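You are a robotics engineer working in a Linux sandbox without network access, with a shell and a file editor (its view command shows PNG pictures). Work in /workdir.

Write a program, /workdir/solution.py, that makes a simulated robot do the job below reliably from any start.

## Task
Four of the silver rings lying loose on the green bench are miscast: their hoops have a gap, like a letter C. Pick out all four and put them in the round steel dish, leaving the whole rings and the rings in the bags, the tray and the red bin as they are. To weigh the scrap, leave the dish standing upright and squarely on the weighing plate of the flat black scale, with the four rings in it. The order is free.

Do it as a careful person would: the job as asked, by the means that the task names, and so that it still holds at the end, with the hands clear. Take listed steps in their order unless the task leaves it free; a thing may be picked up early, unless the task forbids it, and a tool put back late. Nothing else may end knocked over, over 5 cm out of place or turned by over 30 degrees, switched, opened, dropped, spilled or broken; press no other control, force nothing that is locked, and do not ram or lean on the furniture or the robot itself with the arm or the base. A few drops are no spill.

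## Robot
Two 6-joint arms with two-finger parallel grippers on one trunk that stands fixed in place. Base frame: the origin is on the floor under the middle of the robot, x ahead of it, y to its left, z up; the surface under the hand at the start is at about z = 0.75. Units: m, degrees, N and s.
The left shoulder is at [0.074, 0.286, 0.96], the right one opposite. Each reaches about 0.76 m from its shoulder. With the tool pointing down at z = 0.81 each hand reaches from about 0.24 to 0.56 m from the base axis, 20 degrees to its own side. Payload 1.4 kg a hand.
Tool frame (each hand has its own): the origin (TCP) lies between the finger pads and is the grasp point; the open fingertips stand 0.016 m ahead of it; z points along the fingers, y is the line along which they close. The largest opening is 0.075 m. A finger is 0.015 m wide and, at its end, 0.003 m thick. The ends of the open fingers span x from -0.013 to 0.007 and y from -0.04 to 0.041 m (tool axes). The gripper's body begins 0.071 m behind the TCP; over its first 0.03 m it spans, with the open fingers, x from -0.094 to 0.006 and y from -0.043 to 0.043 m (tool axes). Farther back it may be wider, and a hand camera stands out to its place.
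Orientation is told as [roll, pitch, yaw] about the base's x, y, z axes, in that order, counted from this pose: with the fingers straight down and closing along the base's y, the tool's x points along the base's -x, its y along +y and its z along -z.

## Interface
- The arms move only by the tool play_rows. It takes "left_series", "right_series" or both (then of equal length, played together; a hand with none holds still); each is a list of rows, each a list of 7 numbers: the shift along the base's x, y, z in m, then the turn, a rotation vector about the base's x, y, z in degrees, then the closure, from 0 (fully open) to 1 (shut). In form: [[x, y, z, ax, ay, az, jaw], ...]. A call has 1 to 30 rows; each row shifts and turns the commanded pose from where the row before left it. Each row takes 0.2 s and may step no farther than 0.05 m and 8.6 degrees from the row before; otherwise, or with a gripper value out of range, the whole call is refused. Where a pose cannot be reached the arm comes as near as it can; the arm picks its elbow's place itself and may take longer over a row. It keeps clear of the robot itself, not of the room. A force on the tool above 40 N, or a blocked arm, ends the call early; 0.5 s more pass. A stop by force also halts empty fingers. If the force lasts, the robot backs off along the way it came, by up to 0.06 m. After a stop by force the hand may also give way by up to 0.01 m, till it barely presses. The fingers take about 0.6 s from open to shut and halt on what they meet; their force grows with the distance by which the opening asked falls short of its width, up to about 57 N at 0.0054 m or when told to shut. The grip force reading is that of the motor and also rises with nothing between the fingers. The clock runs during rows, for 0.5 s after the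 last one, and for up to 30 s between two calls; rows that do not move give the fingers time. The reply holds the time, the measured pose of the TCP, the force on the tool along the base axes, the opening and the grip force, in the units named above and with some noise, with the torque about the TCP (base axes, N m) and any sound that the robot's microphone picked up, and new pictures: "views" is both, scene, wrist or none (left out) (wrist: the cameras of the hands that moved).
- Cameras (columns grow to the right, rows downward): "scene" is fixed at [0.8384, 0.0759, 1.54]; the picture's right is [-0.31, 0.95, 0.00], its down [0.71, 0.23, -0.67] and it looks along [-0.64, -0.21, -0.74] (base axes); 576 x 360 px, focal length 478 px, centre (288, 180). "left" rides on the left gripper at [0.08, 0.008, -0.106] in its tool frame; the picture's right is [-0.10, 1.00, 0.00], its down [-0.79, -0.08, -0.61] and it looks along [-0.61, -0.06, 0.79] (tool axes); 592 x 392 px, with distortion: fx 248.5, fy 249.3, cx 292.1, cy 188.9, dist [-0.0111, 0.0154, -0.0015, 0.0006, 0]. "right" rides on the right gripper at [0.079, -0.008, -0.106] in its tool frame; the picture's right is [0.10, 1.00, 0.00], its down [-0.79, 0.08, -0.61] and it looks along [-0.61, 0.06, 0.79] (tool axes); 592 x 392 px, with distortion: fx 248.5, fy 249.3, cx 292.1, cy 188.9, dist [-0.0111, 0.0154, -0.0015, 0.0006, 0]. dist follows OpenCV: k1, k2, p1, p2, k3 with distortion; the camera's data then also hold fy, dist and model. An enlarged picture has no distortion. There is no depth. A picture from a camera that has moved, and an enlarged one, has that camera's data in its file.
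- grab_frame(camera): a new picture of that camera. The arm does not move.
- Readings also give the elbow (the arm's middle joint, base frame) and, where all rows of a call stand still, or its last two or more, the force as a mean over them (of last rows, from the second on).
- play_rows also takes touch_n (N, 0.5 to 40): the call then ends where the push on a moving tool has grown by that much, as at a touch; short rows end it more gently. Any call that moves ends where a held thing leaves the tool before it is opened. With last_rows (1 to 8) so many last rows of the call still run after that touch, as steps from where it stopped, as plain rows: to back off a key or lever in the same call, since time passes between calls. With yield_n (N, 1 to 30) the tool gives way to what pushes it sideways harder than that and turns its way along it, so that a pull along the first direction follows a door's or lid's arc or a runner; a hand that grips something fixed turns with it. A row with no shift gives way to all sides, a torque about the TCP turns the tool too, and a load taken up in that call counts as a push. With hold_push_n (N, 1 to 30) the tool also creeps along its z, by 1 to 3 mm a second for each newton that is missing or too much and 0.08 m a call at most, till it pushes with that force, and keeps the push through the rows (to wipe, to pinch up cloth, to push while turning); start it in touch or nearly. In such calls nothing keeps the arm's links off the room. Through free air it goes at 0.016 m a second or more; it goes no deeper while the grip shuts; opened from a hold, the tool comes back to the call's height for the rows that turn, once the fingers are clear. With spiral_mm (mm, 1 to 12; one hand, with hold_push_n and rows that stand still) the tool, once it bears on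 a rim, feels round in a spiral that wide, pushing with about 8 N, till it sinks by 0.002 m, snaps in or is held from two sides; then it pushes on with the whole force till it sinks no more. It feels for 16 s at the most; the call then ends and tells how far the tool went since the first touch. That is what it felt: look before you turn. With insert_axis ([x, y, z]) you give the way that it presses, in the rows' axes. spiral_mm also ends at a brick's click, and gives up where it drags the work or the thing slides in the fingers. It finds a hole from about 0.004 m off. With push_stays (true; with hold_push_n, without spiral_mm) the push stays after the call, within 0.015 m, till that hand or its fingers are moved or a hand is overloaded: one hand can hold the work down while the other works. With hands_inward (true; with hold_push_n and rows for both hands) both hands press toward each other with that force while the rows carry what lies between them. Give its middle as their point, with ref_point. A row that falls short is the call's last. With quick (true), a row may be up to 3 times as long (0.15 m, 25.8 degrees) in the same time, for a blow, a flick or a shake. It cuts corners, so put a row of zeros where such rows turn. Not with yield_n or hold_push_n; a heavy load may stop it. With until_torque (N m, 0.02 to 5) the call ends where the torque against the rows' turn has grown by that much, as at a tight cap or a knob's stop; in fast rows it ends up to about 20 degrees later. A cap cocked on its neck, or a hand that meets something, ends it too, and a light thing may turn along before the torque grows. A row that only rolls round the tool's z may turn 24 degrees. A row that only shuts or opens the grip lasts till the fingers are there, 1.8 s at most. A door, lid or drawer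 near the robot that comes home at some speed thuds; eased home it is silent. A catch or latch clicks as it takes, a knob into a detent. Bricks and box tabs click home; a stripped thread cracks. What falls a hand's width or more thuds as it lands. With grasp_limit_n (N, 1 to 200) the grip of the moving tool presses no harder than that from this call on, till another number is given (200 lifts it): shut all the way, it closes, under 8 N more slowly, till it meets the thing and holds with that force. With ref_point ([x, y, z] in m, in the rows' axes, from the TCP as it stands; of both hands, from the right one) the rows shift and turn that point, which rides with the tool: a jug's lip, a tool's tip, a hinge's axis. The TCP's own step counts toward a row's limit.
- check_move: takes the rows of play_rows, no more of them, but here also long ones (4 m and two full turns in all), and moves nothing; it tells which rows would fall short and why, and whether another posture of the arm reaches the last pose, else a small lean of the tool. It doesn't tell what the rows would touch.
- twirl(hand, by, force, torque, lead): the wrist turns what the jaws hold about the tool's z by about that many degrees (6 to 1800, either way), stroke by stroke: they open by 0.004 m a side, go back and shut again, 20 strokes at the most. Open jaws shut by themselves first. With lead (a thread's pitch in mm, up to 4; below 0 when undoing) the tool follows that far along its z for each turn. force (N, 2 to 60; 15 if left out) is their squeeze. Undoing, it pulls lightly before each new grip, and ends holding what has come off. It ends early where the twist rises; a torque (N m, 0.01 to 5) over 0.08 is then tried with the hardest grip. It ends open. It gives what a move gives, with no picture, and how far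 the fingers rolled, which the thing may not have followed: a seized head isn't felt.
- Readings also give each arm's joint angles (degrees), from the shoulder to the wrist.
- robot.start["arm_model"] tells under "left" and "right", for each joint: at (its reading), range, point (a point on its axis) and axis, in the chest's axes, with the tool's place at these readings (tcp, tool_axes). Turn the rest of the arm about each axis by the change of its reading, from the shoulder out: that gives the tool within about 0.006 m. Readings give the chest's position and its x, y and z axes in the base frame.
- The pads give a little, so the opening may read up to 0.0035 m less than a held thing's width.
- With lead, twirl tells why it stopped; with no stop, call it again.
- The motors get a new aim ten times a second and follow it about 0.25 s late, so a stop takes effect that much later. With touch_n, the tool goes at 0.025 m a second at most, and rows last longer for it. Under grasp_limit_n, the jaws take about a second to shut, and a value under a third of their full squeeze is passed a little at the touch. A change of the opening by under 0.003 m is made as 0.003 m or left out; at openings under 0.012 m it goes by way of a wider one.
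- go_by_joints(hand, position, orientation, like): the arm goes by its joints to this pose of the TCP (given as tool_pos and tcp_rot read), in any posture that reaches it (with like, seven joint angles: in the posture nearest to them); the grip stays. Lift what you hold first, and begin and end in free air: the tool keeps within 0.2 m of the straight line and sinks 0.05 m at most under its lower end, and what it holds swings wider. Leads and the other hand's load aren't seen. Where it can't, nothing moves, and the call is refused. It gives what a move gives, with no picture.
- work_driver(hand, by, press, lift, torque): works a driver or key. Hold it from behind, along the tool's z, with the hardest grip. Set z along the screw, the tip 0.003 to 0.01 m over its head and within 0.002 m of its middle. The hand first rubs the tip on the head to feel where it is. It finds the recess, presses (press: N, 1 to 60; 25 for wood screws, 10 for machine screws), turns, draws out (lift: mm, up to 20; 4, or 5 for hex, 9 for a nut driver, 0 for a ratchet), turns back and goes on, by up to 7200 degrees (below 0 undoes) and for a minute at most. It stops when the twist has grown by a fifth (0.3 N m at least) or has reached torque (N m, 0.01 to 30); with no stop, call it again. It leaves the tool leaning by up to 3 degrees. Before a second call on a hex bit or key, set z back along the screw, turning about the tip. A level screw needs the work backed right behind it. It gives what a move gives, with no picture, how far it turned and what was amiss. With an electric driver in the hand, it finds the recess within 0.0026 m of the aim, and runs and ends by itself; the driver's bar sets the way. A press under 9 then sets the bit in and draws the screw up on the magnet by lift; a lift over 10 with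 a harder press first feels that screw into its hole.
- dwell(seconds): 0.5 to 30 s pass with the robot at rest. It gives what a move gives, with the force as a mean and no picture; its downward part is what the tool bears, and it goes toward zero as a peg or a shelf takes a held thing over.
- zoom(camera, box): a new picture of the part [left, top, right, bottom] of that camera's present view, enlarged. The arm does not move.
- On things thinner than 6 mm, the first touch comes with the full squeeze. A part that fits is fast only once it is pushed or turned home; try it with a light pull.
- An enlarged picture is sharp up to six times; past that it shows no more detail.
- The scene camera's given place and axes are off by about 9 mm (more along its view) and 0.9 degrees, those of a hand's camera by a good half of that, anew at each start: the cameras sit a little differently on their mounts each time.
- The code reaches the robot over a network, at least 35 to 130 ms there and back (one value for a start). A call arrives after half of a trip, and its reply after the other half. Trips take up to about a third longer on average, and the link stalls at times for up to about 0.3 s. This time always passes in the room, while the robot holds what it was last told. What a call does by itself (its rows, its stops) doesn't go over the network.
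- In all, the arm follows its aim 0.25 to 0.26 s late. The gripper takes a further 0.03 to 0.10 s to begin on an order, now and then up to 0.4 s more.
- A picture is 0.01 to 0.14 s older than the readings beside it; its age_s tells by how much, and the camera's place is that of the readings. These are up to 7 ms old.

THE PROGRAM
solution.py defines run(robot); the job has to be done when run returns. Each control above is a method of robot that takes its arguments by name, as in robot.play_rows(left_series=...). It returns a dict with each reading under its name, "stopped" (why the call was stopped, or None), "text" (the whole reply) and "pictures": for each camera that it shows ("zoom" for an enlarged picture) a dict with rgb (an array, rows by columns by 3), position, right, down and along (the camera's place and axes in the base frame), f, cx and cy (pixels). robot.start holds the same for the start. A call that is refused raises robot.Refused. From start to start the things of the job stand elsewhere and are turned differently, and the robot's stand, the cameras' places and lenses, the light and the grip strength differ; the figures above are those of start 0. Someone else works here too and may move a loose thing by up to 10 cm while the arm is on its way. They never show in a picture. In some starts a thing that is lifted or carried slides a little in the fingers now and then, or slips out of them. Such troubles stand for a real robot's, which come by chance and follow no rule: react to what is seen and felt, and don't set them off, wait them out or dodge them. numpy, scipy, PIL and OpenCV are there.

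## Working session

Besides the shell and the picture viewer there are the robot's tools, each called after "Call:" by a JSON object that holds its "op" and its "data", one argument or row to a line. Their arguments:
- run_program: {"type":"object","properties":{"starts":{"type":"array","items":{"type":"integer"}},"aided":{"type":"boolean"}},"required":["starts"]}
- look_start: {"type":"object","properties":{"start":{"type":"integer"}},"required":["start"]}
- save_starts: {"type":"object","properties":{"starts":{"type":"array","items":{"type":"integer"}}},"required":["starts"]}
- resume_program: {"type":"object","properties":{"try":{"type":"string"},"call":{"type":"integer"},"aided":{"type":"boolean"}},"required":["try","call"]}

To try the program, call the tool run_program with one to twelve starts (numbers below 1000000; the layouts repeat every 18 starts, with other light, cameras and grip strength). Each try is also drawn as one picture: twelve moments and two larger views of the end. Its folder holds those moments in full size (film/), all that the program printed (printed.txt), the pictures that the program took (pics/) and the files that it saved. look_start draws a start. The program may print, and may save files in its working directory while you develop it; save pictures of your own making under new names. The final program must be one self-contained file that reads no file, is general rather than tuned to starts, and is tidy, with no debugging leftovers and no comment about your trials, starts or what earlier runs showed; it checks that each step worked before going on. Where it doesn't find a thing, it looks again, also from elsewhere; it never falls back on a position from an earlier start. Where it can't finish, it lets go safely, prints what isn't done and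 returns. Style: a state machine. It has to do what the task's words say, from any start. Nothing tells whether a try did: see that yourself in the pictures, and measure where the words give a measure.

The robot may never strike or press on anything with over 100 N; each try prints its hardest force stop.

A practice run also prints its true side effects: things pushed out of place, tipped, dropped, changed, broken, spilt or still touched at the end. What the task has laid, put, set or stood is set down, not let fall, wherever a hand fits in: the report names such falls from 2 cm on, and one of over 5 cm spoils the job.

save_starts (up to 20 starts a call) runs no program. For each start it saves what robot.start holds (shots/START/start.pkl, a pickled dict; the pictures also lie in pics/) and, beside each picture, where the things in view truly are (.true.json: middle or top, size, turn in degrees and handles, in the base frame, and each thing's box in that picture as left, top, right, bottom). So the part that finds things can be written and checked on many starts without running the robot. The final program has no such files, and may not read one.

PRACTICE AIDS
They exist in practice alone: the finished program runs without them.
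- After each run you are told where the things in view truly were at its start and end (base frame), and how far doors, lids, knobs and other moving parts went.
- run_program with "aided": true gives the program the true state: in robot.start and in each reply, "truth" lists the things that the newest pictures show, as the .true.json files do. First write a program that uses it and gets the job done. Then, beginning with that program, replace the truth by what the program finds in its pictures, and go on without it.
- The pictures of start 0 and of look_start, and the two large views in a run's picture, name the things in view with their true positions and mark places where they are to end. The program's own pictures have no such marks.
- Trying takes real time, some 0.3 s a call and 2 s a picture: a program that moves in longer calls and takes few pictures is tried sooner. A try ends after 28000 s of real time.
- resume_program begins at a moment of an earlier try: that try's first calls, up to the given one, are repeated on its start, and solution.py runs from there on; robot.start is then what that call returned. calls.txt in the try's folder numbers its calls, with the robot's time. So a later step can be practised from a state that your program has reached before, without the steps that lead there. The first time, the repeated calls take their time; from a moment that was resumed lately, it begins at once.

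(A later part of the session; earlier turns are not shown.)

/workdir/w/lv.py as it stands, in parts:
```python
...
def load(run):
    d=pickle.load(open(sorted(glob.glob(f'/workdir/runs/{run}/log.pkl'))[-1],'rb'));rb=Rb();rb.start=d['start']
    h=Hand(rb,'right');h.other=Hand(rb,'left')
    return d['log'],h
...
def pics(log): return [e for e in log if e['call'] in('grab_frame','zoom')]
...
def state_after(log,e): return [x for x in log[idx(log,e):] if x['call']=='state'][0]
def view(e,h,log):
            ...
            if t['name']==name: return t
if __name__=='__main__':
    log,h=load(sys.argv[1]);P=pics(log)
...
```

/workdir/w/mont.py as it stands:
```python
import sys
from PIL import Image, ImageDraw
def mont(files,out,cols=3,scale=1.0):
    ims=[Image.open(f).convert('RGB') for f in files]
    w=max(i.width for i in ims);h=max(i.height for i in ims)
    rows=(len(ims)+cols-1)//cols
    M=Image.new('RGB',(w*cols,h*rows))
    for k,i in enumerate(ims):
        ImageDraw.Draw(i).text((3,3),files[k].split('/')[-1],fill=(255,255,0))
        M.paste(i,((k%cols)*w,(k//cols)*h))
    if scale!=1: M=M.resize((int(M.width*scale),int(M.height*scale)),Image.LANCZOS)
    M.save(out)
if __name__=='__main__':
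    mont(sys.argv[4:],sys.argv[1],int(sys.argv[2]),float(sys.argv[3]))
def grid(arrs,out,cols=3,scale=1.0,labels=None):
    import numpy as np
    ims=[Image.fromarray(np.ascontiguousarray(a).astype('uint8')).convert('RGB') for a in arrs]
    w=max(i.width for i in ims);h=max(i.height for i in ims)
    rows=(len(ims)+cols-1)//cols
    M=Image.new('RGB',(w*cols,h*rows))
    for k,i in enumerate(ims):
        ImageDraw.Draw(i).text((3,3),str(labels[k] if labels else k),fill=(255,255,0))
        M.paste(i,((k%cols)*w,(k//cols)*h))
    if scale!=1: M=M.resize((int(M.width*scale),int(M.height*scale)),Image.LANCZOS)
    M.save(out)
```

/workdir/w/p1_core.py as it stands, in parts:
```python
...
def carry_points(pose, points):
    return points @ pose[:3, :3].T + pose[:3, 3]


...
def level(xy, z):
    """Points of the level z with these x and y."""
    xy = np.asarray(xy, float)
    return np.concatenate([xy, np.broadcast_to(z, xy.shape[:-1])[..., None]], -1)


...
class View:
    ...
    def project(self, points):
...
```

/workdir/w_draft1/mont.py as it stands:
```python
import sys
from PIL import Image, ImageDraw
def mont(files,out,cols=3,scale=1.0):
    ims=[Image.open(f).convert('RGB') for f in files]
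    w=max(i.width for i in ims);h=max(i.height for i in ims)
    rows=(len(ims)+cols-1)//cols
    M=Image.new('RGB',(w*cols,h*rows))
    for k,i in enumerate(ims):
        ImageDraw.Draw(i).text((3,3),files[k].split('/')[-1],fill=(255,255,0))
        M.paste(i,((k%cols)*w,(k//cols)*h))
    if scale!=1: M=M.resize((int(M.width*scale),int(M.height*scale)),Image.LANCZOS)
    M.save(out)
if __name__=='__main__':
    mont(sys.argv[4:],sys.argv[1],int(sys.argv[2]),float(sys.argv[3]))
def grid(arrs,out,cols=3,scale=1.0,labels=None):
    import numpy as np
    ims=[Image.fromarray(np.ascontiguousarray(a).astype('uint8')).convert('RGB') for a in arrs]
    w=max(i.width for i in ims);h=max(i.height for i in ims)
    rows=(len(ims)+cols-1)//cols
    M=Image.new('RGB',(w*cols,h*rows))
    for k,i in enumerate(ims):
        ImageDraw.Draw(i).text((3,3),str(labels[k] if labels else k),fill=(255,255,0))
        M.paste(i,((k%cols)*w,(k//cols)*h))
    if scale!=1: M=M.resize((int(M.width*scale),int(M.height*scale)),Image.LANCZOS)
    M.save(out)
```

Call:
{"op": "run_program", "data": {
  "starts": [101,115,127,118,113,126]
}}

```text
start 101: the program ran to its end; ended at 303 s after 132 calls; force stops 0; side effects: none; picture: runs/013_start101/film.png
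truly, at the start (base frame, m): miscast open ring middle [0.39, -0.038, 0.754], turned 53.0 degrees; steel weighing dish middle [0.482, -0.179, 0.771], turned -176.0 degrees; miscast open ring middle [0.326, -0.057, 0.754], turned 38.0 degrees; miscast open ring middle [0.246, 0.025, 0.754], turned 60.0 degrees; miscast open ring middle [0.28, -0.047, 0.754], turned -140.0 degrees; bench scale pan top [0.462, 0.13, 0.768], turned 90.0 degrees; slim ring middle [0.39, -0.249, 0.752], turned 90.0 degrees; bench scale middle [0.48, 0.13, 0.759], turned 90.0 degrees; small signet ring middle [0.568, -0.383, 0.755], turned -38.0 degrees; slim ring middle [0.586, -0.369, 0.756], turned -109.0 degrees; slim ring middle [0.556, -0.411, 0.752], turned 112.0 degrees; small signet ring middle [0.598, -0.365, 0.753], turned 124.0 degrees; small signet ring middle [0.597, -0.373, 0.762], turned -27.0 degrees; faceted band ring middle [0.564, 0.261, 0.759], turned -20.0 degrees; small signet ring middle [0.594, -0.39, 0.756], turned -161.0 degrees; small signet ring middle [0.608, -0.373, 0.756], turned 107.0 degrees
truly, at the end (base frame, m): miscast open ring middle [0.476, 0.152, 0.786], turned 47.0 degrees; steel weighing dish middle [0.461, 0.129, 0.789], turned -145.0 degrees; miscast open ring middle [0.485, 0.109, 0.786], turned 50.0 degrees; miscast open ring middle [0.43, 0.095, 0.786], turned 40.0 degrees; miscast open ring middle [0.442, 0.148, 0.786], turned -159.0 degrees; bench scale pan top [0.462, 0.13, 0.768], turned 90.0 degrees; slim ring middle [0.39, -0.249, 0.752], turned 90.0 degrees; inspection lamp cord middle [0.35, 0.546, 0.754]; ring sizing stick middle [0.49, 0.53, 0.851], turned 90.0 degrees; faceted band ring middle [0.548, 0.309, 0.757], turned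 -83.0 degrees; slim ring middle [0.556, -0.411, 0.752], turned 112.0 degrees; faceted band ring middle [0.551, 0.371, 0.753], turned 24.0 degrees; faceted band ring middle [0.558, 0.358, 0.761], turned 4.0 degrees; faceted band ring middle [0.557, 0.34, 0.759], turned -65.0 degrees; faceted band ring middle [0.554, 0.34, 0.753], turned -109.0 degrees; small signet ring middle [0.568, -0.383, 0.755], turned -38.0 degrees
truly, parts that move: bench scale tare button slides from 0 (shut) to 2 (open) mm: -0 at the start, -0 to -0 on the way, -0 at the end; upper lamp arm turns from -35 (shut) to 25 (open) degrees: -0 at the start, -0 to -0 on the way, -0 at the end; lower lamp arm turns from -25 (shut) to 15 (open) degrees: -0 at the start, -0 to -0 on the way, -0 at the end
map sur siz gri shi set siz cou R R R ins R siz cou fin | 132 calls 303 s

start 115: the program ran to its end; ended at 374 s after 159 calls; force stops 0; side effects: none; picture: runs/013_start115/film.png
truly, at the start (base frame, m): miscast open ring middle [0.446, -0.125, 0.754], turned 126.0 degrees; steel weighing dish middle [0.558, -0.014, 0.771], turned -177.0 degrees; miscast open ring middle [0.45, -0.058, 0.754], turned 144.0 degrees; miscast open ring middle [0.44, 0.066, 0.754], turned -121.0 degrees; miscast open ring middle [0.235, 0.074, 0.754], turned 57.0 degrees; bench scale pan top [0.512, 0.18, 0.768], turned 90.0 degrees; domed ring middle [0.288, -0.674, 0.758], turned 90.0 degrees; small signet ring middle [0.382, -0.674, 0.757], turned 90.0 degrees; domed ring middle [0.247, -0.698, 0.758], turned -133.0 degrees; bench scale middle [0.53, 0.18, 0.759], turned 90.0 degrees; faceted band ring middle [0.435, -0.698, 0.757], turned -133.0 degrees; ribbed ring middle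 [0.29, -0.756, 0.758], turned 4.0 degrees; faceted band ring middle [0.476, -0.675, 0.757], turned 90.0 degrees; slim ring middle [0.44, -0.199, 0.752], turned 90.0 degrees; sorting tray middle [0.36, -0.76, 0.767], turned -180.0 degrees; small signet ring middle [0.608, -0.403, 0.753], turned 109.0 degrees
truly, at the end (base frame, m): miscast open ring middle [0.541, 0.197, 0.786], turned -55.0 degrees; steel weighing dish middle [0.516, 0.174, 0.789], turned -145.0 degrees; miscast open ring middle [0.545, 0.16, 0.786], turned -105.0 degrees; miscast open ring middle [0.506, 0.197, 0.786], turned 179.0 degrees; miscast open ring middle [0.504, 0.151, 0.786], turned 50.0 degrees; bench scale pan top [0.512, 0.18, 0.768], turned 90.0 degrees; slim ring middle [0.44, -0.199, 0.752], turned 90.0 degrees; inspection lamp cord middle [0.4, 0.595, 0.754]; domed ring middle [0.288, -0.674, 0.758], turned 90.0 degrees; small signet ring middle [0.382, -0.674, 0.757], turned 90.0 degrees; bench scale middle [0.53, 0.18, 0.759], turned 90.0 degrees; domed ring middle [0.247, -0.698, 0.758], turned -133.0 degrees; ring sizing stick middle [0.54, 0.58, 0.851], turned 90.0 degrees; faceted band ring middle [0.599, 0.359, 0.757], turned -83.0 degrees; slim ring middle [0.606, -0.361, 0.752], turned 112.0 degrees; small signet ring middle [0.608, -0.403, 0.753], turned 109.0 degrees
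truly, parts that move: bench scale tare button slides from 0 (shut) to 2 (open) mm: -0 at the start, -0 to -0 on the way, -0 at the end
map sur siz gri shi set siz cou R ins R R R siz gri shi set siz cou fin | 159 calls 374 s

start 127: the program ran to its end; ended at 366 s after 159 calls; force stops 0; side effects: none; picture: runs/013_start127/film.png
truly, at the start (base frame, m): miscast open ring middle [0.411, -0.054, 0.754], turned 14.0 degrees; steel weighing dish middle [0.576, -0.117, 0.771], turned -4.0 degrees; miscast open ring middle [0.355, 0.091, 0.754], turned -11.0 degrees; miscast open ring middle [0.388, -0.102, 0.754], turned 154.0 degrees; miscast open ring middle [0.23, 0.073, 0.754], turned 76.0 degrees; bench scale pan top [0.512, 0.13, 0.768], turned 90.0 degrees; slim ring middle [0.44, -0.249, 0.752], turned 90.0 degrees; bench scale middle [0.53, 0.13, 0.759], turned 90.0 degrees; bench scale tare button middle [0.616, 0.185, 0.769], slid to -0.0 (shut 0.0, open 0.002); faceted band ring middle [0.614, 0.261, 0.759], turned -20.0 degrees; faceted band ring middle [0.598, 0.309, 0.757], turned -83.0 degrees; faceted band ring middle [0.607, 0.302, 0.756], turned -31.0 degrees; faceted band ring middle [0.621, 0.297, 0.767], turned -58.0 degrees; faceted band ring middle [0.623, 0.292, 0.763], turned 12.0 degrees; faceted band ring middle [0.623, 0.305, 0.767], turned 132.0 degrees; faceted band ring middle [0.632, 0.28, 0.759], turned -42.0 degrees
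truly, at the end (base frame, m): miscast open ring middle [0.485, 0.143, 0.786], turned 14.0 degrees; steel weighing dish middle [0.508, 0.128, 0.789], turned 34.0 degrees; miscast open ring middle [0.528, 0.114, 0.786], turned -96.0 degrees; miscast open ring middle [0.514, 0.163, 0.786], turned -133.0 degrees; miscast open ring middle [0.488, 0.114, 0.786], turned 43.0 degrees; bench scale pan top [0.512, 0.13, 0.768], turned 90.0 degrees; inspection lamp plug middle [0.287, 0.57, 0.812], turned 90.0 degrees; slim ring middle [0.44, -0.249, 0.752], turned 90.0 degrees; inspection lamp cord middle [0.4, 0.546, 0.754]; ring sizing stick middle [0.54, 0.53, 0.851], turned 90.0 degrees; domed ring middle [0.288, -0.724, 0.758], turned 90.0 degrees; faceted band ring middle [0.598, 0.309, 0.757], turned -83.0 degrees; faceted band ring middle [0.601, 0.371, 0.753], turned 24.0 degrees; faceted band ring middle [0.608, 0.358, 0.761], turned 4.0 degrees; lamp swivel middle [0.34, 0.74, 0.797], turned to -0.0 degrees (shut -120.0, open 150.0); faceted band ring middle [0.607, 0.34, 0.759], turned -65.0 degrees
truly, parts that move: bench scale tare button slides from 0 (shut) to 2 (open) mm: -0 at the start, -0 to -0 on the way, -0 at the end; lamp swivel turns from -120 (shut) to 150 (open) degrees: -0 at the start, -0 to -0 on the way, -0 at the end; lower lamp arm turns from -25 (shut) to 15 (open) degrees: -0 at the start, -0 to -0 on the way, -0 at the end; upper lamp arm turns from -35 (shut) to 25 (open) degrees: -0 at the start, -0 to -0 on the way, -0 at the end
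grip_dish: the dish is not where it was
map sur siz GRI rec sur siz gri shi set siz cou R R R R siz cou fin | 159 calls 366 s

start 118: the program ran to its end; ended at 318 s after 131 calls; force stops 0; side effects: none; picture: runs/013_start118/film.png
truly, at the start (base frame, m): miscast open ring middle [0.306, -0.094, 0.754], turned 9.0 degrees; steel weighing dish middle [0.492, -0.065, 0.771], turned -8.0 degrees; miscast open ring middle [0.356, -0.115, 0.754], turned -44.0 degrees; miscast open ring middle [0.304, -0.038, 0.754], turned -144.0 degrees; miscast open ring middle [0.308, 0.009, 0.754], turned 148.0 degrees; bench scale pan top [0.462, 0.18, 0.768], turned 90.0 degrees; slim ring middle [0.39, -0.199, 0.752], turned 90.0 degrees; bench scale middle [0.48, 0.18, 0.759], turned 90.0 degrees; bench scale tare button middle [0.566, 0.235, 0.769], slid to -0.0 (shut 0.0, open 0.002); faceted band ring middle [0.564, 0.311, 0.759], turned -20.0 degrees; faceted band ring middle [0.549, 0.359, 0.757], turned -83.0 degrees; small signet ring middle [0.636, 0.126, 0.753], turned -45.0 degrees; faceted band ring middle [0.557, 0.352, 0.756], turned -31.0 degrees; faceted band ring middle [0.571, 0.347, 0.767], turned -58.0 degrees; faceted band ring middle [0.573, 0.341, 0.763], turned 12.0 degrees; faceted band ring middle [0.582, 0.33, 0.759], turned -42.0 degrees
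truly, at the end (base frame, m): miscast open ring middle [0.454, 0.153, 0.786], turned 50.0 degrees; steel weighing dish middle [0.466, 0.177, 0.789], turned 11.0 degrees; miscast open ring middle [0.478, 0.204, 0.786], turned 36.0 degrees; miscast open ring middle [0.495, 0.166, 0.786], turned -50.0 degrees; miscast open ring middle [0.448, 0.194, 0.786], turned -126.0 degrees; bench scale pan top [0.462, 0.18, 0.768], turned 90.0 degrees; slim ring middle [0.39, -0.199, 0.752], turned 90.0 degrees; inspection lamp cord middle [0.35, 0.595, 0.754]; bench scale middle [0.48, 0.18, 0.759], turned 90.0 degrees; faceted band ring middle [0.549, 0.359, 0.757], turned -83.0 degrees; ring sizing stick middle [0.49, 0.58, 0.851], turned 90.0 degrees; domed ring middle [0.238, -0.674, 0.758], turned 90.0 degrees; slim ring middle [0.556, -0.361, 0.752], turned 112.0 degrees; small signet ring middle [0.558, -0.403, 0.753], turned 109.0 degrees; faceted band ring middle [0.557, 0.39, 0.759], turned -65.0 degrees; faceted band ring middle [0.557, 0.352, 0.756], turned -31.0 degrees
truly, parts that move: bench scale tare button slides from 0 (shut) to 2 (open) mm: -0 at the start, -0 to -0 on the way, -0 at the end
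map sur siz gri shi set siz cou R R R R siz cou fin | 131 calls 318 s

start 113: the program ran to its end; ended at 587 s after 235 calls; force stops 0; side effects: none; picture: runs/013_start113/film.png
truly, at the start (base frame, m): miscast open ring middle [0.422, -0.219, 0.754], turned -60.0 degrees; steel weighing dish middle [0.513, -0.057, 0.771], turned 84.0 degrees; miscast open ring middle [0.274, -0.052, 0.754], turned -51.0 degrees; miscast open ring middle [0.298, 0.045, 0.754], turned 72.0 degrees; miscast open ring middle [0.176, 0.114, 0.754], turned -21.0 degrees; bench scale pan top [0.462, 0.13, 0.768], turned 90.0 degrees; slim ring middle [0.39, -0.249, 0.752], turned 90.0 degrees; bench scale middle [0.48, 0.13, 0.759], turned 90.0 degrees; bench scale tare button middle [0.566, 0.185, 0.769], slid to -0.0 (shut 0.0, open 0.002); faceted band ring middle [0.564, 0.261, 0.759], turned -20.0 degrees; faceted band ring middle [0.548, 0.309, 0.757], turned -83.0 degrees; faceted band ring middle [0.557, 0.302, 0.756], turned -31.0 degrees; faceted band ring middle [0.571, 0.297, 0.767], turned -58.0 degrees; faceted band ring middle [0.573, 0.291, 0.763], turned 12.0 degrees; faceted band ring middle [0.573, 0.305, 0.767], turned 132.0 degrees; faceted band ring middle [0.582, 0.28, 0.759], turned -42.0 degrees
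truly, at the end (base frame, m): miscast open ring middle [0.463, 0.157, 0.786], turned 42.0 degrees; steel weighing dish middle [0.46, 0.13, 0.789], turned 109.0 degrees; miscast open ring middle [0.436, 0.129, 0.786], turned -15.0 degrees; miscast open ring middle [0.463, 0.103, 0.786], turned 108.0 degrees; miscast open ring middle [0.176, 0.114, 0.754], turned -21.0 degrees; bench scale pan top [0.462, 0.13, 0.768], turned 90.0 degrees; slim ring middle [0.39, -0.249, 0.752], turned 90.0 degrees; inspection lamp cord middle [0.35, 0.546, 0.754]; ring sizing stick middle [0.49, 0.53, 0.851], turned 90.0 degrees; faceted band ring middle [0.548, 0.309, 0.757], turned -83.0 degrees; faceted band ring middle [0.551, 0.371, 0.753], turned 24.0 degrees; faceted band ring middle [0.558, 0.358, 0.761], turned 4.0 degrees; faceted band ring middle [0.557, 0.34, 0.759], turned -65.0 degrees; faceted band ring middle [0.554, 0.34, 0.753], turned -109.0 degrees; faceted band ring middle [0.565, 0.381, 0.759], turned -39.0 degrees; bench scale middle [0.48, 0.13, 0.759], turned 90.0 degrees
truly, parts that move: bench scale tare button slides from 0 (shut) to 2 (open) mm: -0 at the start, -0 to -0 on the way, -0 at the end; upper lamp arm turns from -35 (shut) to 25 (open) degrees: -0 at the start, -0 to -0 on the way, -0 at the end; lower lamp arm turns from -25 (shut) to 15 (open) degrees: -0 at the start, -0 to -0 on the way, -0 at the end
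Not done: only 3 of the 4 miscast rings are seen in the dish.
map sur siz gri shi set siz cou ins app R R ins R ins ins ins siz cou sur siz cou ins app ins ins siz cou sur siz cou ins ins ins ins siz cou sur siz cou ins ins ins ins ins siz cou fin | 235 calls 587 s

start 126: the program ran to its end; ended at 332 s after 151 calls; force stops 0; side effects: none; picture: runs/013_start126/film.png
truly, at the start (base frame, m): miscast open ring middle [0.192, -0.124, 0.754], turned 10.0 degrees; steel weighing dish middle [0.458, -0.232, 0.771], turned -57.0 degrees; miscast open ring middle [0.306, -0.158, 0.754], turned 73.0 degrees; miscast open ring middle [0.328, -0.062, 0.754], turned -152.0 degrees; miscast open ring middle [0.194, 0.093, 0.754], turned -27.0 degrees; bench scale pan top [0.412, 0.08, 0.768], turned 90.0 degrees; slim ring middle [0.34, -0.299, 0.752], turned 90.0 degrees; bench scale middle [0.43, 0.08, 0.759], turned 90.0 degrees; bench scale tare button middle [0.516, 0.135, 0.769], slid to -0.0 (shut 0.0, open 0.002); small signet ring middle [0.518, -0.433, 0.755], turned -38.0 degrees; slim ring middle [0.536, -0.419, 0.756], turned -109.0 degrees; slim ring middle [0.506, -0.461, 0.752], turned 112.0 degrees; small signet ring middle [0.548, -0.415, 0.753], turned 124.0 degrees; small signet ring middle [0.547, -0.423, 0.762], turned -27.0 degrees; small signet ring middle [0.543, -0.441, 0.756], turned -161.0 degrees; small signet ring middle [0.558, -0.423, 0.756], turned 107.0 degrees
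truly, at the end (base frame, m): miscast open ring middle [0.386, 0.065, 0.786], turned -45.0 degrees; steel weighing dish middle [0.41, 0.078, 0.789], turned -18.0 degrees; miscast open ring middle [0.412, 0.111, 0.786], turned 138.0 degrees; miscast open ring middle [0.386, 0.092, 0.786], turned 135.0 degrees; miscast open ring middle [0.426, 0.054, 0.786], turned 51.0 degrees; bench scale pan top [0.412, 0.08, 0.768], turned 90.0 degrees; slim ring middle [0.34, -0.299, 0.752], turned 90.0 degrees; inspection lamp cord middle [0.3, 0.495, 0.754]; ring sizing stick middle [0.44, 0.48, 0.851], turned 90.0 degrees; faceted band ring middle [0.501, 0.321, 0.753], turned 24.0 degrees; faceted band ring middle [0.508, 0.307, 0.761], turned 4.0 degrees; faceted band ring middle [0.515, 0.331, 0.759], turned -39.0 degrees; faceted band ring middle [0.507, 0.29, 0.759], turned -65.0 degrees; faceted band ring middle [0.505, 0.29, 0.753], turned -109.0 degrees; faceted band ring middle [0.499, 0.259, 0.757], turned -83.0 degrees; faceted band ring middle [0.517, 0.342, 0.753], turned 81.0 degrees
truly, parts that move: bench scale tare button slides from 0 (shut) to 2 (open) mm: -0 at the start, -0 to -0 on the way, -0 at the end; upper lamp arm turns from -35 (shut) to 25 (open) degrees: -0 at the start, -0 to -0 on the way, -0 at the end; lower lamp arm turns from -25 (shut) to 15 (open) degrees: -0 at the start, -0 to -0 on the way, -0 at the end
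map sur siz gri shi set siz gri shi set siz cou R R R R siz cou fin | 151 calls 332 s
```

```bash
cd /workdir/w; uniq ../runs/013_start113/notes.txt | grep -v "lay\|pinch\|carry" | cut -c1-215; echo; grep -v "lay\|pinch\|inspect\|approach" ../runs/013_start115/notes.txt | cut -c1-150; echo; head -8 ../runs/013_start127/notes.txt | cut -c1-150; grep -h "carry\|count" ../runs/013_start{101,127,118,126}/notes.txt | cut -c1-100
```

```text
3 8s map_bench 
18 43s survey dish [513.6 -52.  792.    0.    0.    0. ] 1.00 scale [479.7 135.5] -0.2 0.94 spots [[272, -46], [296, 52], [173, 120], [389, -245], [422, -216], [630, 89]] mount [-2.3 -6.3  6.6]
21 57s size_up off [  49.6 -186.9  -18. ] dish 1.00 scale 0.64
27 70s grip_dish w 4.2 dish [520.  -47.9 792. ] 0.54 lean 17
29 80s shift_dish 
33 90s set_down 
35 93s size_up off [-2.6  2.   0. ] dish 0.78 scale 0.50
38 96s count dish [462.  137.1 810. ] 0.79 scores [16]
42 108s inspect [167.7 117. ] y341 r8.3 f0.41 [47 96  1 13] True
46 115s approach [169.2 117.7] y-2 r8.2 f0.30 [ 44  94 105 105] False
50 123s inspect [270.7 -49.1] y308 r9.3 f0.43 [42 94  3  4] True
54 131s approach [269.8 -46.6] y309 r9.2 f0.45 [45 93 -2  0] True
71 166s inspect [294.4  46.2] y72 r10.9 f0.41 [47 97  0  2] True
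75 177s approach [294.4  46.9] y73 r10.8 f0.37 [51 95 -2  0] True
91 211s inspect [ 388.8 -247.9] y5 r8.4 f0.35 [ 44  76 105 105] False
94 215s inspect [ 420.8 -213.8] y301 r9.2 f0.41 [45 92  2  5] True
98 223s approach [ 419.8 -214.3] y301 r9.3 f0.45 [48 92 -1  1] True
113 261s inspect [632.1  80.1] y145 r8.3 f0.30 [ 36   2  15 117] False
115 265s size_up off [-2.4  1.3  0. ] dish 0.76 scale 0.51
118 268s count dish [458.6 135.2 810. ] 0.83 scores [82 79 78 40]
134 312s survey dish [460.1 133.2 810.    0.    0.    0. ] 0.78 scale [478.2 132.7] -0.9 0.80 spots [[176, 117], [389, -246]] mount [-0.9 -4.8  3.1]
137 326s size_up off [-2.7  1.4  0. ] dish 0.80 scale 0.53
140 329s count dish [459.7 134.3 810. ] 0.89 scores [82 80 79 39]
144 342s inspect [171.2 117. ] y342 r8.3 f0.40 [47 96  0  6] True
148 349s approach [172.6 117.2] y23 r7.8 f0.33 [ 45  70 102 104] False
152 357s inspect [ 389.  -250.7] y292 r8.4 f0.37 [ 44  81 105 106] False
155 367s size_up off [-3.1  1.4  0. ] dish 0.79 scale 0.52
158 370s count dish [460.  133.2 810. ] 0.84 scores [83 79 79 41]
174 413s survey dish [461.1 132.2 810.    0.    0.    0. ] 0.84 scale [478.6 130.6] -0.6 0.80 spots [[179, 116], [165, 32], [386, -244]] mount [-0.2 -2.7  1.4]
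177 426s size_up off [-3.2  1.4  0. ] dish 0.80 scale 0.55
180 431s count dish [460.4 133.  810. ] 0.89 scores [82 80 80 39]
183 442s inspect [160.5  22.3] y265 r10.0 f0.15 [ 44  90 103 103] False
186 452s inspect [173.9 117.4] y338 r8.2 f0.34 [46 96 83 84] False
190 464s inspect [ 390.3 -251.2] y63 r8.9 f0.34 [ 45  71 103 104] False
192 471s size_up off [-3.5  1.3  0. ] dish 0.81 scale 0.54
195 474s count dish [460.6 132.9 810. ] 0.88 scores [83 79 78 39]
211 519s survey dish [461.5 132.  810.    0.    0.    0. ] 0.94 scale [479.5 131.4] -0.8 0.76 spots [[178, 116], [388, -238], [638, 74], [656, 99]] mount [-0.2 -2.1  0.8]
214 534s size_up off [-3.3  1.4  0. ] dish 0.82 scale 0.54
217 537s count dish [461.  132.5 810. ] 0.88 scores [83 80 79 37]
221 550s inspect [173.7 117. ] y336 r8.2 f0.35 [46 96 85 86] False
224 556s inspect [ 389.  -247.3] y321 r9.3 f0.36 [ 44  49 108 108] False
227 562s inspect [634.9  78.7] y287 r11.7 f0.30 [37 42 98 99] False
230 575s size_up off [-3.4  1.4  0. ] dish 0.82 scale 0.53
233 578s count dish [460.8 133.  810. ] 0.90 scores [81 81 80 38]
235 587s finish 

3 7s map_bench 
18 45s survey dish [547.8  -8.6 792.    0.    0.    0. ] 1.00 scale [519.1 185.3] -0.6 0.84 spots [[225, 80], [439, -52], [439, -115], [428, -196], [4
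21 58s size_up off [  41.8 -192.2  -18. ] dish 1.00 scale 0.65
28 72s grip_dish w 5.3 dish [556.9  -6.6 792. ] 0.43 lean 17
32 85s shift_dish 
36 95s set_down 
38 98s size_up off [0.1 1.8 0. ] dish 0.52 scale 0.43
41 101s count dish [505.  183.2 810. ] 0.56 scores [26]
59 143s carry w 17.1 dish [504.9 180.3 810. ] 0.67 lean 35
87 203s carry w 22.4 dish [504.3 178.7 810. ] 0.90 lean 42
108 253s carry w 19.0 dish [503.1 178.3 810. ] 0.93 lean 42
130 311s carry w 19.3 dish [500.4 176.5 810. ] 0.80 lean 42
136 326s size_up off [-4.7 -7.2  0. ] dish 0.67 scale 0.69
142 337s grip_dish w 2.5 dish [504.4 175.4 810. ] 0.59 lean 17
148 348s shift_dish 
152 358s set_down 
154 361s size_up off [ 2.7 -5.1  0. ] dish 0.62 scale 0.71
157 364s count dish [508.9 175.5 810. ] 0.62 scores [86 85 80 74 57 35]
159 374s finish 

3 7s map_bench 
18 45s survey dish [ 576.8 -108.6  792.     0.     0.     0. ] 0.98 scale [527.3 137.9] -0.1 0.99 spots [[228, 83], [353, 100], [389, -91], [412, -44]
21 58s size_up off [  63.  -247.9  -18. ] dish 0.98 scale 0.67
24 grip_dish RAISED the dish is not where it was
25 66s recover 
41 106s survey dish [ 629.6 -193.4  792.     0.     0.     0. ] 0.94 scale [530.9 137.4] 0.0 1.00 spots [[232, 84], [358, 98], [391, -95], [414, -47],
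44 120s size_up off [ 113.1 -331.4  -18. ] dish 0.94 scale 0.66
51 133s grip_dish w 3.0 dish [ 634.  -193.6  792. ] 0.34 lean 17
39 102s count dish [448.8 130.  810. ] 0.83 scores [13]
55 138s carry w 22.1 dish [451.9 127.9 810. ] 0.96 lean 20
76 180s carry w 17.5 dish [450.5 128.7 810. ] 0.87 lean 20
95 217s carry w 19.2 dish [449.9 128.4 810. ] 0.93 lean 28
120 272s carry w 19.2 dish [451.  128.3 810. ] 0.77 lean 35
130 293s count dish [450.3 127.7 810. ] 0.81 scores [82 81 81 80 36]
68 168s count dish [514.  140.4 810. ] 0.80 scores [26]
84 200s carry w 17.0 dish [514.6 138.5 810. ] 0.91 lean 35
106 246s carry w 19.0 dish [514.2 137.1 810. ] 0.93 lean 35
128 294s carry w 22.1 dish [510.4 136.  810. ] 0.88 lean 42
148 338s carry w 19.0 dish [508.7 136.6 810. ] 0.86 lean 35
157 356s count dish [510.  135.9 810. ] 0.62 scores [89 86 78 73 37]
41 102s count dish [464.4 177.8 810. ] 0.80 scores [27]
57 140s carry w 19.2 dish [464.7 175.1 810. ] 0.79 lean 28
77 187s carry w 22.1 dish [464.1 173.7 810. ] 0.86 lean 28
98 238s carry w 17.1 dish [463.4 173.6 810. ] 0.97 lean 35
119 285s carry w 19.1 dish [463.9 173.7 810. ] 0.87 lean 42
129 309s count dish [466.2 172.2 810. ] 0.51 scores [85 85 80 70 54]
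54 127s count dish [411.7  79.1 810. ] 0.88 scores [18]
71 165s carry w 19.0 dish [413.5  79.2 810. ] 0.88 lean 0
97 212s carry w 17.1 dish [413.9  77.7 810. ] 0.90 lean 10
118 257s carry w 19.2 dish [413.3  78.1 810. ] 0.87 lean 10
140 306s carry w 22.1 dish [412.4  78.8 810. ] 0.86 lean 0
149 322s count dish [414.7  78.  810. ] 0.57 scores [87 83 80 80 17]
```

```bash
cd /workdir/w; python3 lv.py 013_start115 moves 22 34 | cut -c1-170;  python3 lv.py 013_start115 moves 56 64 | cut -c1-170; python3 lv.py 013_start115 moves 85 93 | cut -c1-170;python3 lv.py 013_start115 moves 106 114 | cut -c1-170; python3 lv.py 013_start115 moves 128 153 | cut -c1-170; python3 - <<'E'
from lv import *
log,h=load('013_start115')
print([(e['n'],e['state'],e['kw']['camera'][0]) for e in pics(log) if e['state'] not in ('survey','inspect','approach')])
for s in log:
    if s['call']=='state' and s['state'] in('lay','set_down'): print(s['state'],s['target'][:3,3]*1e3)
E
```

```text
22 grip_dish 11 pos [470.4 -58.9 845.5] low 824.8 q-c [ 0.4 -0.8  0.2  0.   0.1 -0.2] F [0.1 0.8 1.6] w 30.2 g 0 
23 grip_dish 4 pos [474.7 -57.  822.2] low 801.7 q-c [ 0.4 -0.7  1.  -0.   0.2  0.4] F [-3.4 -2.1  0.2] w 30.2 g 0 
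25 grip_dish 7 pos [487.7 -52.9 813.6] low 793.0 q-c [ 0.3 -0.6  0.3 -0.   0.4  0.4] F [-5.3 -2.6 -0.1] w 30.2 g 0 
26 grip_dish 6 pos [493.4 -49.  789.4] low 768.9 q-c [ 0.4 -0.7  0.4  0.6  0.4  0.5] F [-4.1 -2.9  0.7] w 30.2 g 0 
27 grip_dish 2 pos [495.8 -48.5 790. ] low 769.3 q-c [ 0.5 -0.8  0.5  0.4  0.6  0.7] F [-4.6 -2.8  0.7] w 30.2 g 0 
28 grip_dish 3 pos [497.3 -49.3 790.1] low 773.2 q-c [ 0.3 -0.7  0.4  0.4  0.5  0.4] F [-3.5 -1.8  2.1] w 5.3 g 53 
29 shift_dish 19 pos [497.3 -49.  824.6] low 807.6 q-c [ 0.1  2.   1.7  1.7 -0.2  0.2] F [ 0.9  1.3 -5.7] w 5.3 g 54 
30 shift_dish 30 pos [473.  119.6 830.4] low 813.4 q-c [-0.2 -0.3  3.   1.  -0.1  0.5] F [ 1.3  1.2 -2. ] w 5.3 g 52 
31 shift_dish 3 pos [472.4 119.8 830. ] low 813.1 q-c [-0.1 -0.2  2.9  1.1 -0.1  0.5] F [-6.9 -6.5 -3. ] w 5.3 g 53 
32 shift_dish 3 pos [471.3 118.2 828.9] low 811.9 q-c [-0.2  0.3  1.6  2.2 -0.5 -0.1] F [ 1.  -0.3 -1.2] w 5.3 g 53 
33 set_down 13 pos [473.2 120.4 812.1] low 795.1 q-c [-0.2  0.1  1.   2.1 -0.5 -0. ] F [1.7 2.9 0.5] w 5.3 g 52 
34 set_down 12 pos [471.5 119.5 810.9] low 793.9 q-c [-0.2 -0.8  1.2 -1.2 -0.4 -0.3] F [-3.8 -4.8  0. ] w 5.3 g 53 
56 carry 16 pos [229.   84.2 838.4] low 821.7 q-c [ 0.1  0.3  0.8 -0.4 -0.   0.2] F [-0.8 -0.6 -1.6] w 17.1 g 16 
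57 carry 24 pos [464.5 130.3 841.2] low 824.3 q-c [ 0.2  0.1  0.4  0.5 -0.   0. ] F [2.1 2.7 0.2] w 17.1 g 16 
60 lay 13 pos [478.  143.6 814.8] low 798.0 q-c [ 0.2 -1.   0.8  0.   0.  -0.1] F [-4.  -4.6  0.5] w 17.1 g 16 
61 lay 12 pos [484.7 150.2 803.4] low 786.6 q-c [ 0.2 -0.9  0.5 -0.1  0.2  0.4] F [-6.8 -6.  -0.3] w 17.1 g 16 
62 lay 3 pos [485.2 150.1 802. ] low 785.2 q-c [ 0.1 -0.8  0.8 -0.4  0.1  0.4] F [1.3 3.7 1.1] w 29.1 g 0 
63 lay 11 pos [462.4 127.  840.8] low 823.9 q-c [ 0.1  1.1 -0.6  1.2 -0.   0. ] F [ 4.5  5.2 -1.1] w 29.1 g 0 
64 inspect 16 pos [ 438.7 -176.2  861.7] low 845.7 q-c [ 0.1  0.4  0.3 -0.3 -0.   0.1] F [ 2.2  0.8 -1.1] w 75.0 g 0 
85 carry 2 pos [451.4 162.1 852. ] low 831.5 q-c [-0.2  0.2  0.3  0.4 -0.4 -0.2] F [3.3 1.8 0.3] w 22.4 g 16 
88 lay 12 pos [467.7 179.3 824.1] low 803.6 q-c [-0.1 -1.1  1.1 -0.3 -0.1  0.3] F [-5.8 -6.2  0.3] w 22.4 g 16 
89 lay 2 pos [466.3 178.3 821.3] low 800.9 q-c [-0.1 -1.1  0.8 -0.  -0.3  0.2] F [-5.2 -6.2  0.1] w 22.4 g 16 
90 lay 11 pos [475.  186.8 809.8] low 789.3 q-c [-0.1 -1.   0.8 -0.3 -0.2 -0.1] F [2.1 1.9 0. ] w 22.4 g 16 
91 lay 3 pos [475.1 186.6 809.4] low 787.0 q-c [-0.1 -1.   0.8 -0.3 -0.2 -0.1] F [-2.7 -4.5  1. ] w 34.2 g 0 
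92 lay 12 pos [453.6 162.8 841.6] low 819.1 q-c [ 0.   0.9 -0.2  0.7  0.2 -0.1] F [ 5.2  5.5 -1.5] w 34.2 g 0 
93 inspect 18 pos [458.6 -62.6 862.7] low 846.7 q-c [ 0.2  0.1  1.3 -0.7 -0.1 -0.3] F [-0.6 -0.2 -1. ] w 75.0 g 0 
106 carry 13 pos [498.4 132.5 850.1] low 830.3 q-c [-0.1 -0.8  0.3  0.   0.2  0.4] F [0.8 0.2 2. ] w 19.0 g 16 
109 lay 14 pos [512.2 148.3 819.8] low 799.9 q-c [-0.1 -1.4  1.6 -0.8 -0.  -0. ] F [-5.2 -6.5  0.8] w 19.0 g 16 
110 lay 16 pos [520.5 156.  808.3] low 788.4 q-c [ 0.  -1.5  2.  -1.2 -0.1 -0.3] F [-6.  -7.1  0.8] w 19.0 g 16 
111 lay 3 pos [520.9 157.  807.7] low 785.9 q-c [ 0.  -0.8  0.5 -0.3  0.1 -0.1] F [-5.2 -7.5  0.4] w 31.1 g 0 
112 lay 12 pos [495.8 131.6 839.8] low 818.0 q-c [-0.   0.9 -0.1  0.2 -0.1 -0.3] F [ 4.8  5.8 -1.2] w 31.1 g 0 
113 inspect 15 pos [421.4 -95.4 860.9] low 844.8 q-c [ 0.3  0.4  0.4 -0.6 -0.1  0.4] F [3.6 4.4 0.2] w 74.5 g 0 
128 carry 22 pos [485.8 168.9 849.5] low 829.1 q-c [-0.1 -0.9  0.7  0.5  0.1 -0.6] F [-4.4 -4.6  0.4] w 19.3 g 16 
131 lay 13 pos [501.8 185.6 822.9] low 802.5 q-c [-0.2 -0.9  0.6 -0.  -0.2 -0.6] F [-6.2 -6.4  0.3] w 19.3 g 16 
132 lay 12 pos [508.9 194.  811.3] low 790.9 q-c [-0.1 -0.9  0.4 -0.1 -0.2 -0.6] F [-3.8 -3.9  0.6] w 19.3 g 16 
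133 lay 3 pos [508.8 194.9 809.9] low 785.4 q-c [-0.  -0.9  0.7 -0.5  0.2 -0.3] F [3.  1.8 0.8] w 31.4 g 0 
134 lay 11 pos [487.2 170.4 840.3] low 815.9 q-c [0.2 0.8 0.1 0.1 0.1 0.3] F [ 4.5  4.8 -0.8] w 31.4 g 0 
135 size_up 14 pos [ 422.9  107.2 1006.9] low 972.8 q-c [ 0.1  0.6  0.6 -0.6 -0.4 -0.4] F [ 1.6  1.1 -1.2] w 74.5 g 0 
137 grip_dish 10 pos [440.3 116.8 844.1] low 822.3 q-c [ 0.3 -1.1  0.9 -0.5 -0.1  0.3] F [2.8 3.6 1. ] w 37.0 g 0 
139 grip_dish 5 pos [441.3 117.9 832.1] low 811.6 q-c [ 0.3 -1.3  1.4 -0.4  0.   0.1] F [-5.4 -5.1 -1.2] w 30.0 g 0 
140 grip_dish 2 pos [444.7 120.4 832.9] low 812.3 q-c [ 0.4 -1.1  1.  -0.4  0.   0.2] F [-6.9 -5.3  0.1] w 30.0 g 0 
141 grip_dish 6 pos [449.7 125.2 808.2] low 787.6 q-c [ 0.3 -1.   1.   0.3 -0.  -0.1] F [-6.4 -5.1  0.2] w 30.0 g 0 
142 grip_dish 3 pos [451.1 128.8 810. ] low 793.4 q-c [ 0.3 -0.8  0.4 -0.1 -0.5 -0.3] F [-4.1 -3.9  0.6] w 2.5 g 53 
143 shift_dish 17 pos [449.  125.5 821.8] low 805.2 q-c [ 0.3  1.8  2.7  1.4  0.7 -0.3] F [-0.4 -0.7 -5.1] w 2.5 g 52 
144 shift_dish 2 pos [449.6 125.1 826.3] low 809.7 q-c [0.3 1.8 2.5 1.4 0.8 0. ] F [ 4.8  4.5 -4.4] w 2.5 g 53 
145 shift_dish 8 pos [453. 132. 832.] low 815.4 q-c [ 0.   0.5  1.7  2.1  0.8 -0.7] F [-6.3 -6.5 -3.2] w 2.5 g 53 
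146 shift_dish 3 pos [450.9 129.1 821.6] low 805.1 q-c [ 0.3  1.   2.6  1.7  0.8 -0.3] F [-9.5 -8.1 -3.9] w 2.5 g 54 
147 shift_dish 3 pos [454.1 130.5 831.9] low 815.3 q-c [0.2 0.4 2.1 1.9 0.8 0.2] F [-4.8 -3.9 -3.1] w 2.5 g 52 
148 shift_dish 3 pos [452.3 129.5 824.8] low 808.3 q-c [ 0.   0.5  2.1  1.9  0.9 -0.2] F [ 2.9  1.9 -1.8] w 2.5 g 53 
149 set_down 12 pos [453.4 131.3 813. ] low 796.4 q-c [ 0.1 -0.   1.2  2.7  0.8 -0.2] F [-3.4 -3.7 -1.3] w 2.5 g 53 
150 set_down 13 pos [454.7 130.9 810. ] low 793.4 q-c [ 0.2 -1.3  1.  -0.9 -0.1  0. ] F [-4.5 -3.2  1.3] w 2.5 g 53 
151 set_down 3 pos [453.1 130.  806.1] low 787.8 q-c [ 0.2 -0.8  0.6 -0.4 -0.1  0. ] F [-6.2 -5.2  0.1] w 14.6 g 0 
152 set_down 6 pos [445.1 121.  842.4] low 824.1 q-c [ 0.2  0.6  0.4 -0.7  0.   0.4] F [ 4.5  5.4 -1. ] w 14.6 g 0 
153 size_up 11 pos [ 421.6  105.2 1004.6] low 970.6 q-c [ 0.   1.1 -0.4  0.3  0.1 -0.6] F [3.9 2.2 0.7] w 75.0 g 0 
[(3, 'map_bench', 's'), (21, 'size_up', 'r'), (24, 'grip_dish', 'r'), (38, 'size_up', 'r'), (40, 'count', 'r'), (41, 'count', 'r'), (58, 'carry', 'r'), (59, 'carry', 's'), (86, 'carry', 'r'), (87, 'carry', 's'), (107, 'carry', 'r'), (108, 'carry', 's'), (129, 'carry', 'r'), (130, 'carry', 's'), (136, 'size_up', 'r'), (138, 'grip_dish', 'r'), (154, 'size_up', 'r'), (156, 'count', 'r'), (157, 'count', 'r')]
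set_down [470.2 118.5 807.1]
lay [485.3 150.  801.8]
lay [473.4 186.2 807.4]
lay [521.4 157.1 806.8]
lay [507.8 195.  809.4]
set_down [452.8 130.1 807.1]
```

```bash
cd /workdir/w; cat > ov.py <<'E'
from lv import *
from PIL import Image
def overlay(run,ns,z=2,box=None):
    log,h=load(run);out=[]
    for e in pics(log):
        if e['n'] in ns:
            v=view(e,h,log);s=state_after(log,e);im=cv2.resize(v.rgb.astype(np.uint8),None,fx=z,fy=z,interpolation=cv2.INTER_CUBIC)
            for T,key,c in((Dish,'dish',(255,0,0)),(Scale,'scale',(255,255,0))):
                t=T();t.place=s[key]
                for p in v.project(carry_points(t.pose,level(t.points,0.0))): cv2.circle(im,tuple(((p+.5)*z).astype(int)),1,c,-1)
            m=((v.project(s['dish'][:3])+.5)*z).astype(int);w,hh=box or (300,220)
            m=np.clip(m,[w,hh],np.array(im.shape[1::-1])-[w,hh]);im=im[m[1]-hh:m[1]+hh,m[0]-w:m[0]+w].copy()
            cv2.putText(im,'%d %s'%(e['n'],e['state']),(4,14),0,.5,(255,255,0));out.append(im)
    return out
if __name__=='__main__':
    ims=[]
    for run,ns in zip(sys.argv[1::2],sys.argv[2::2]): ims+=overlay(run,eval(ns))
    while len(ims)%3: ims.append(ims[0]*0)
    Image.fromarray(np.concatenate([np.concatenate(ims[i:i+3],1) for i in range(0,len(ims),3)])).save('a.png')
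E
python3 ov.py 013_start115 '[24,38,136,138,154,156]'
```

```text
(no output)
```

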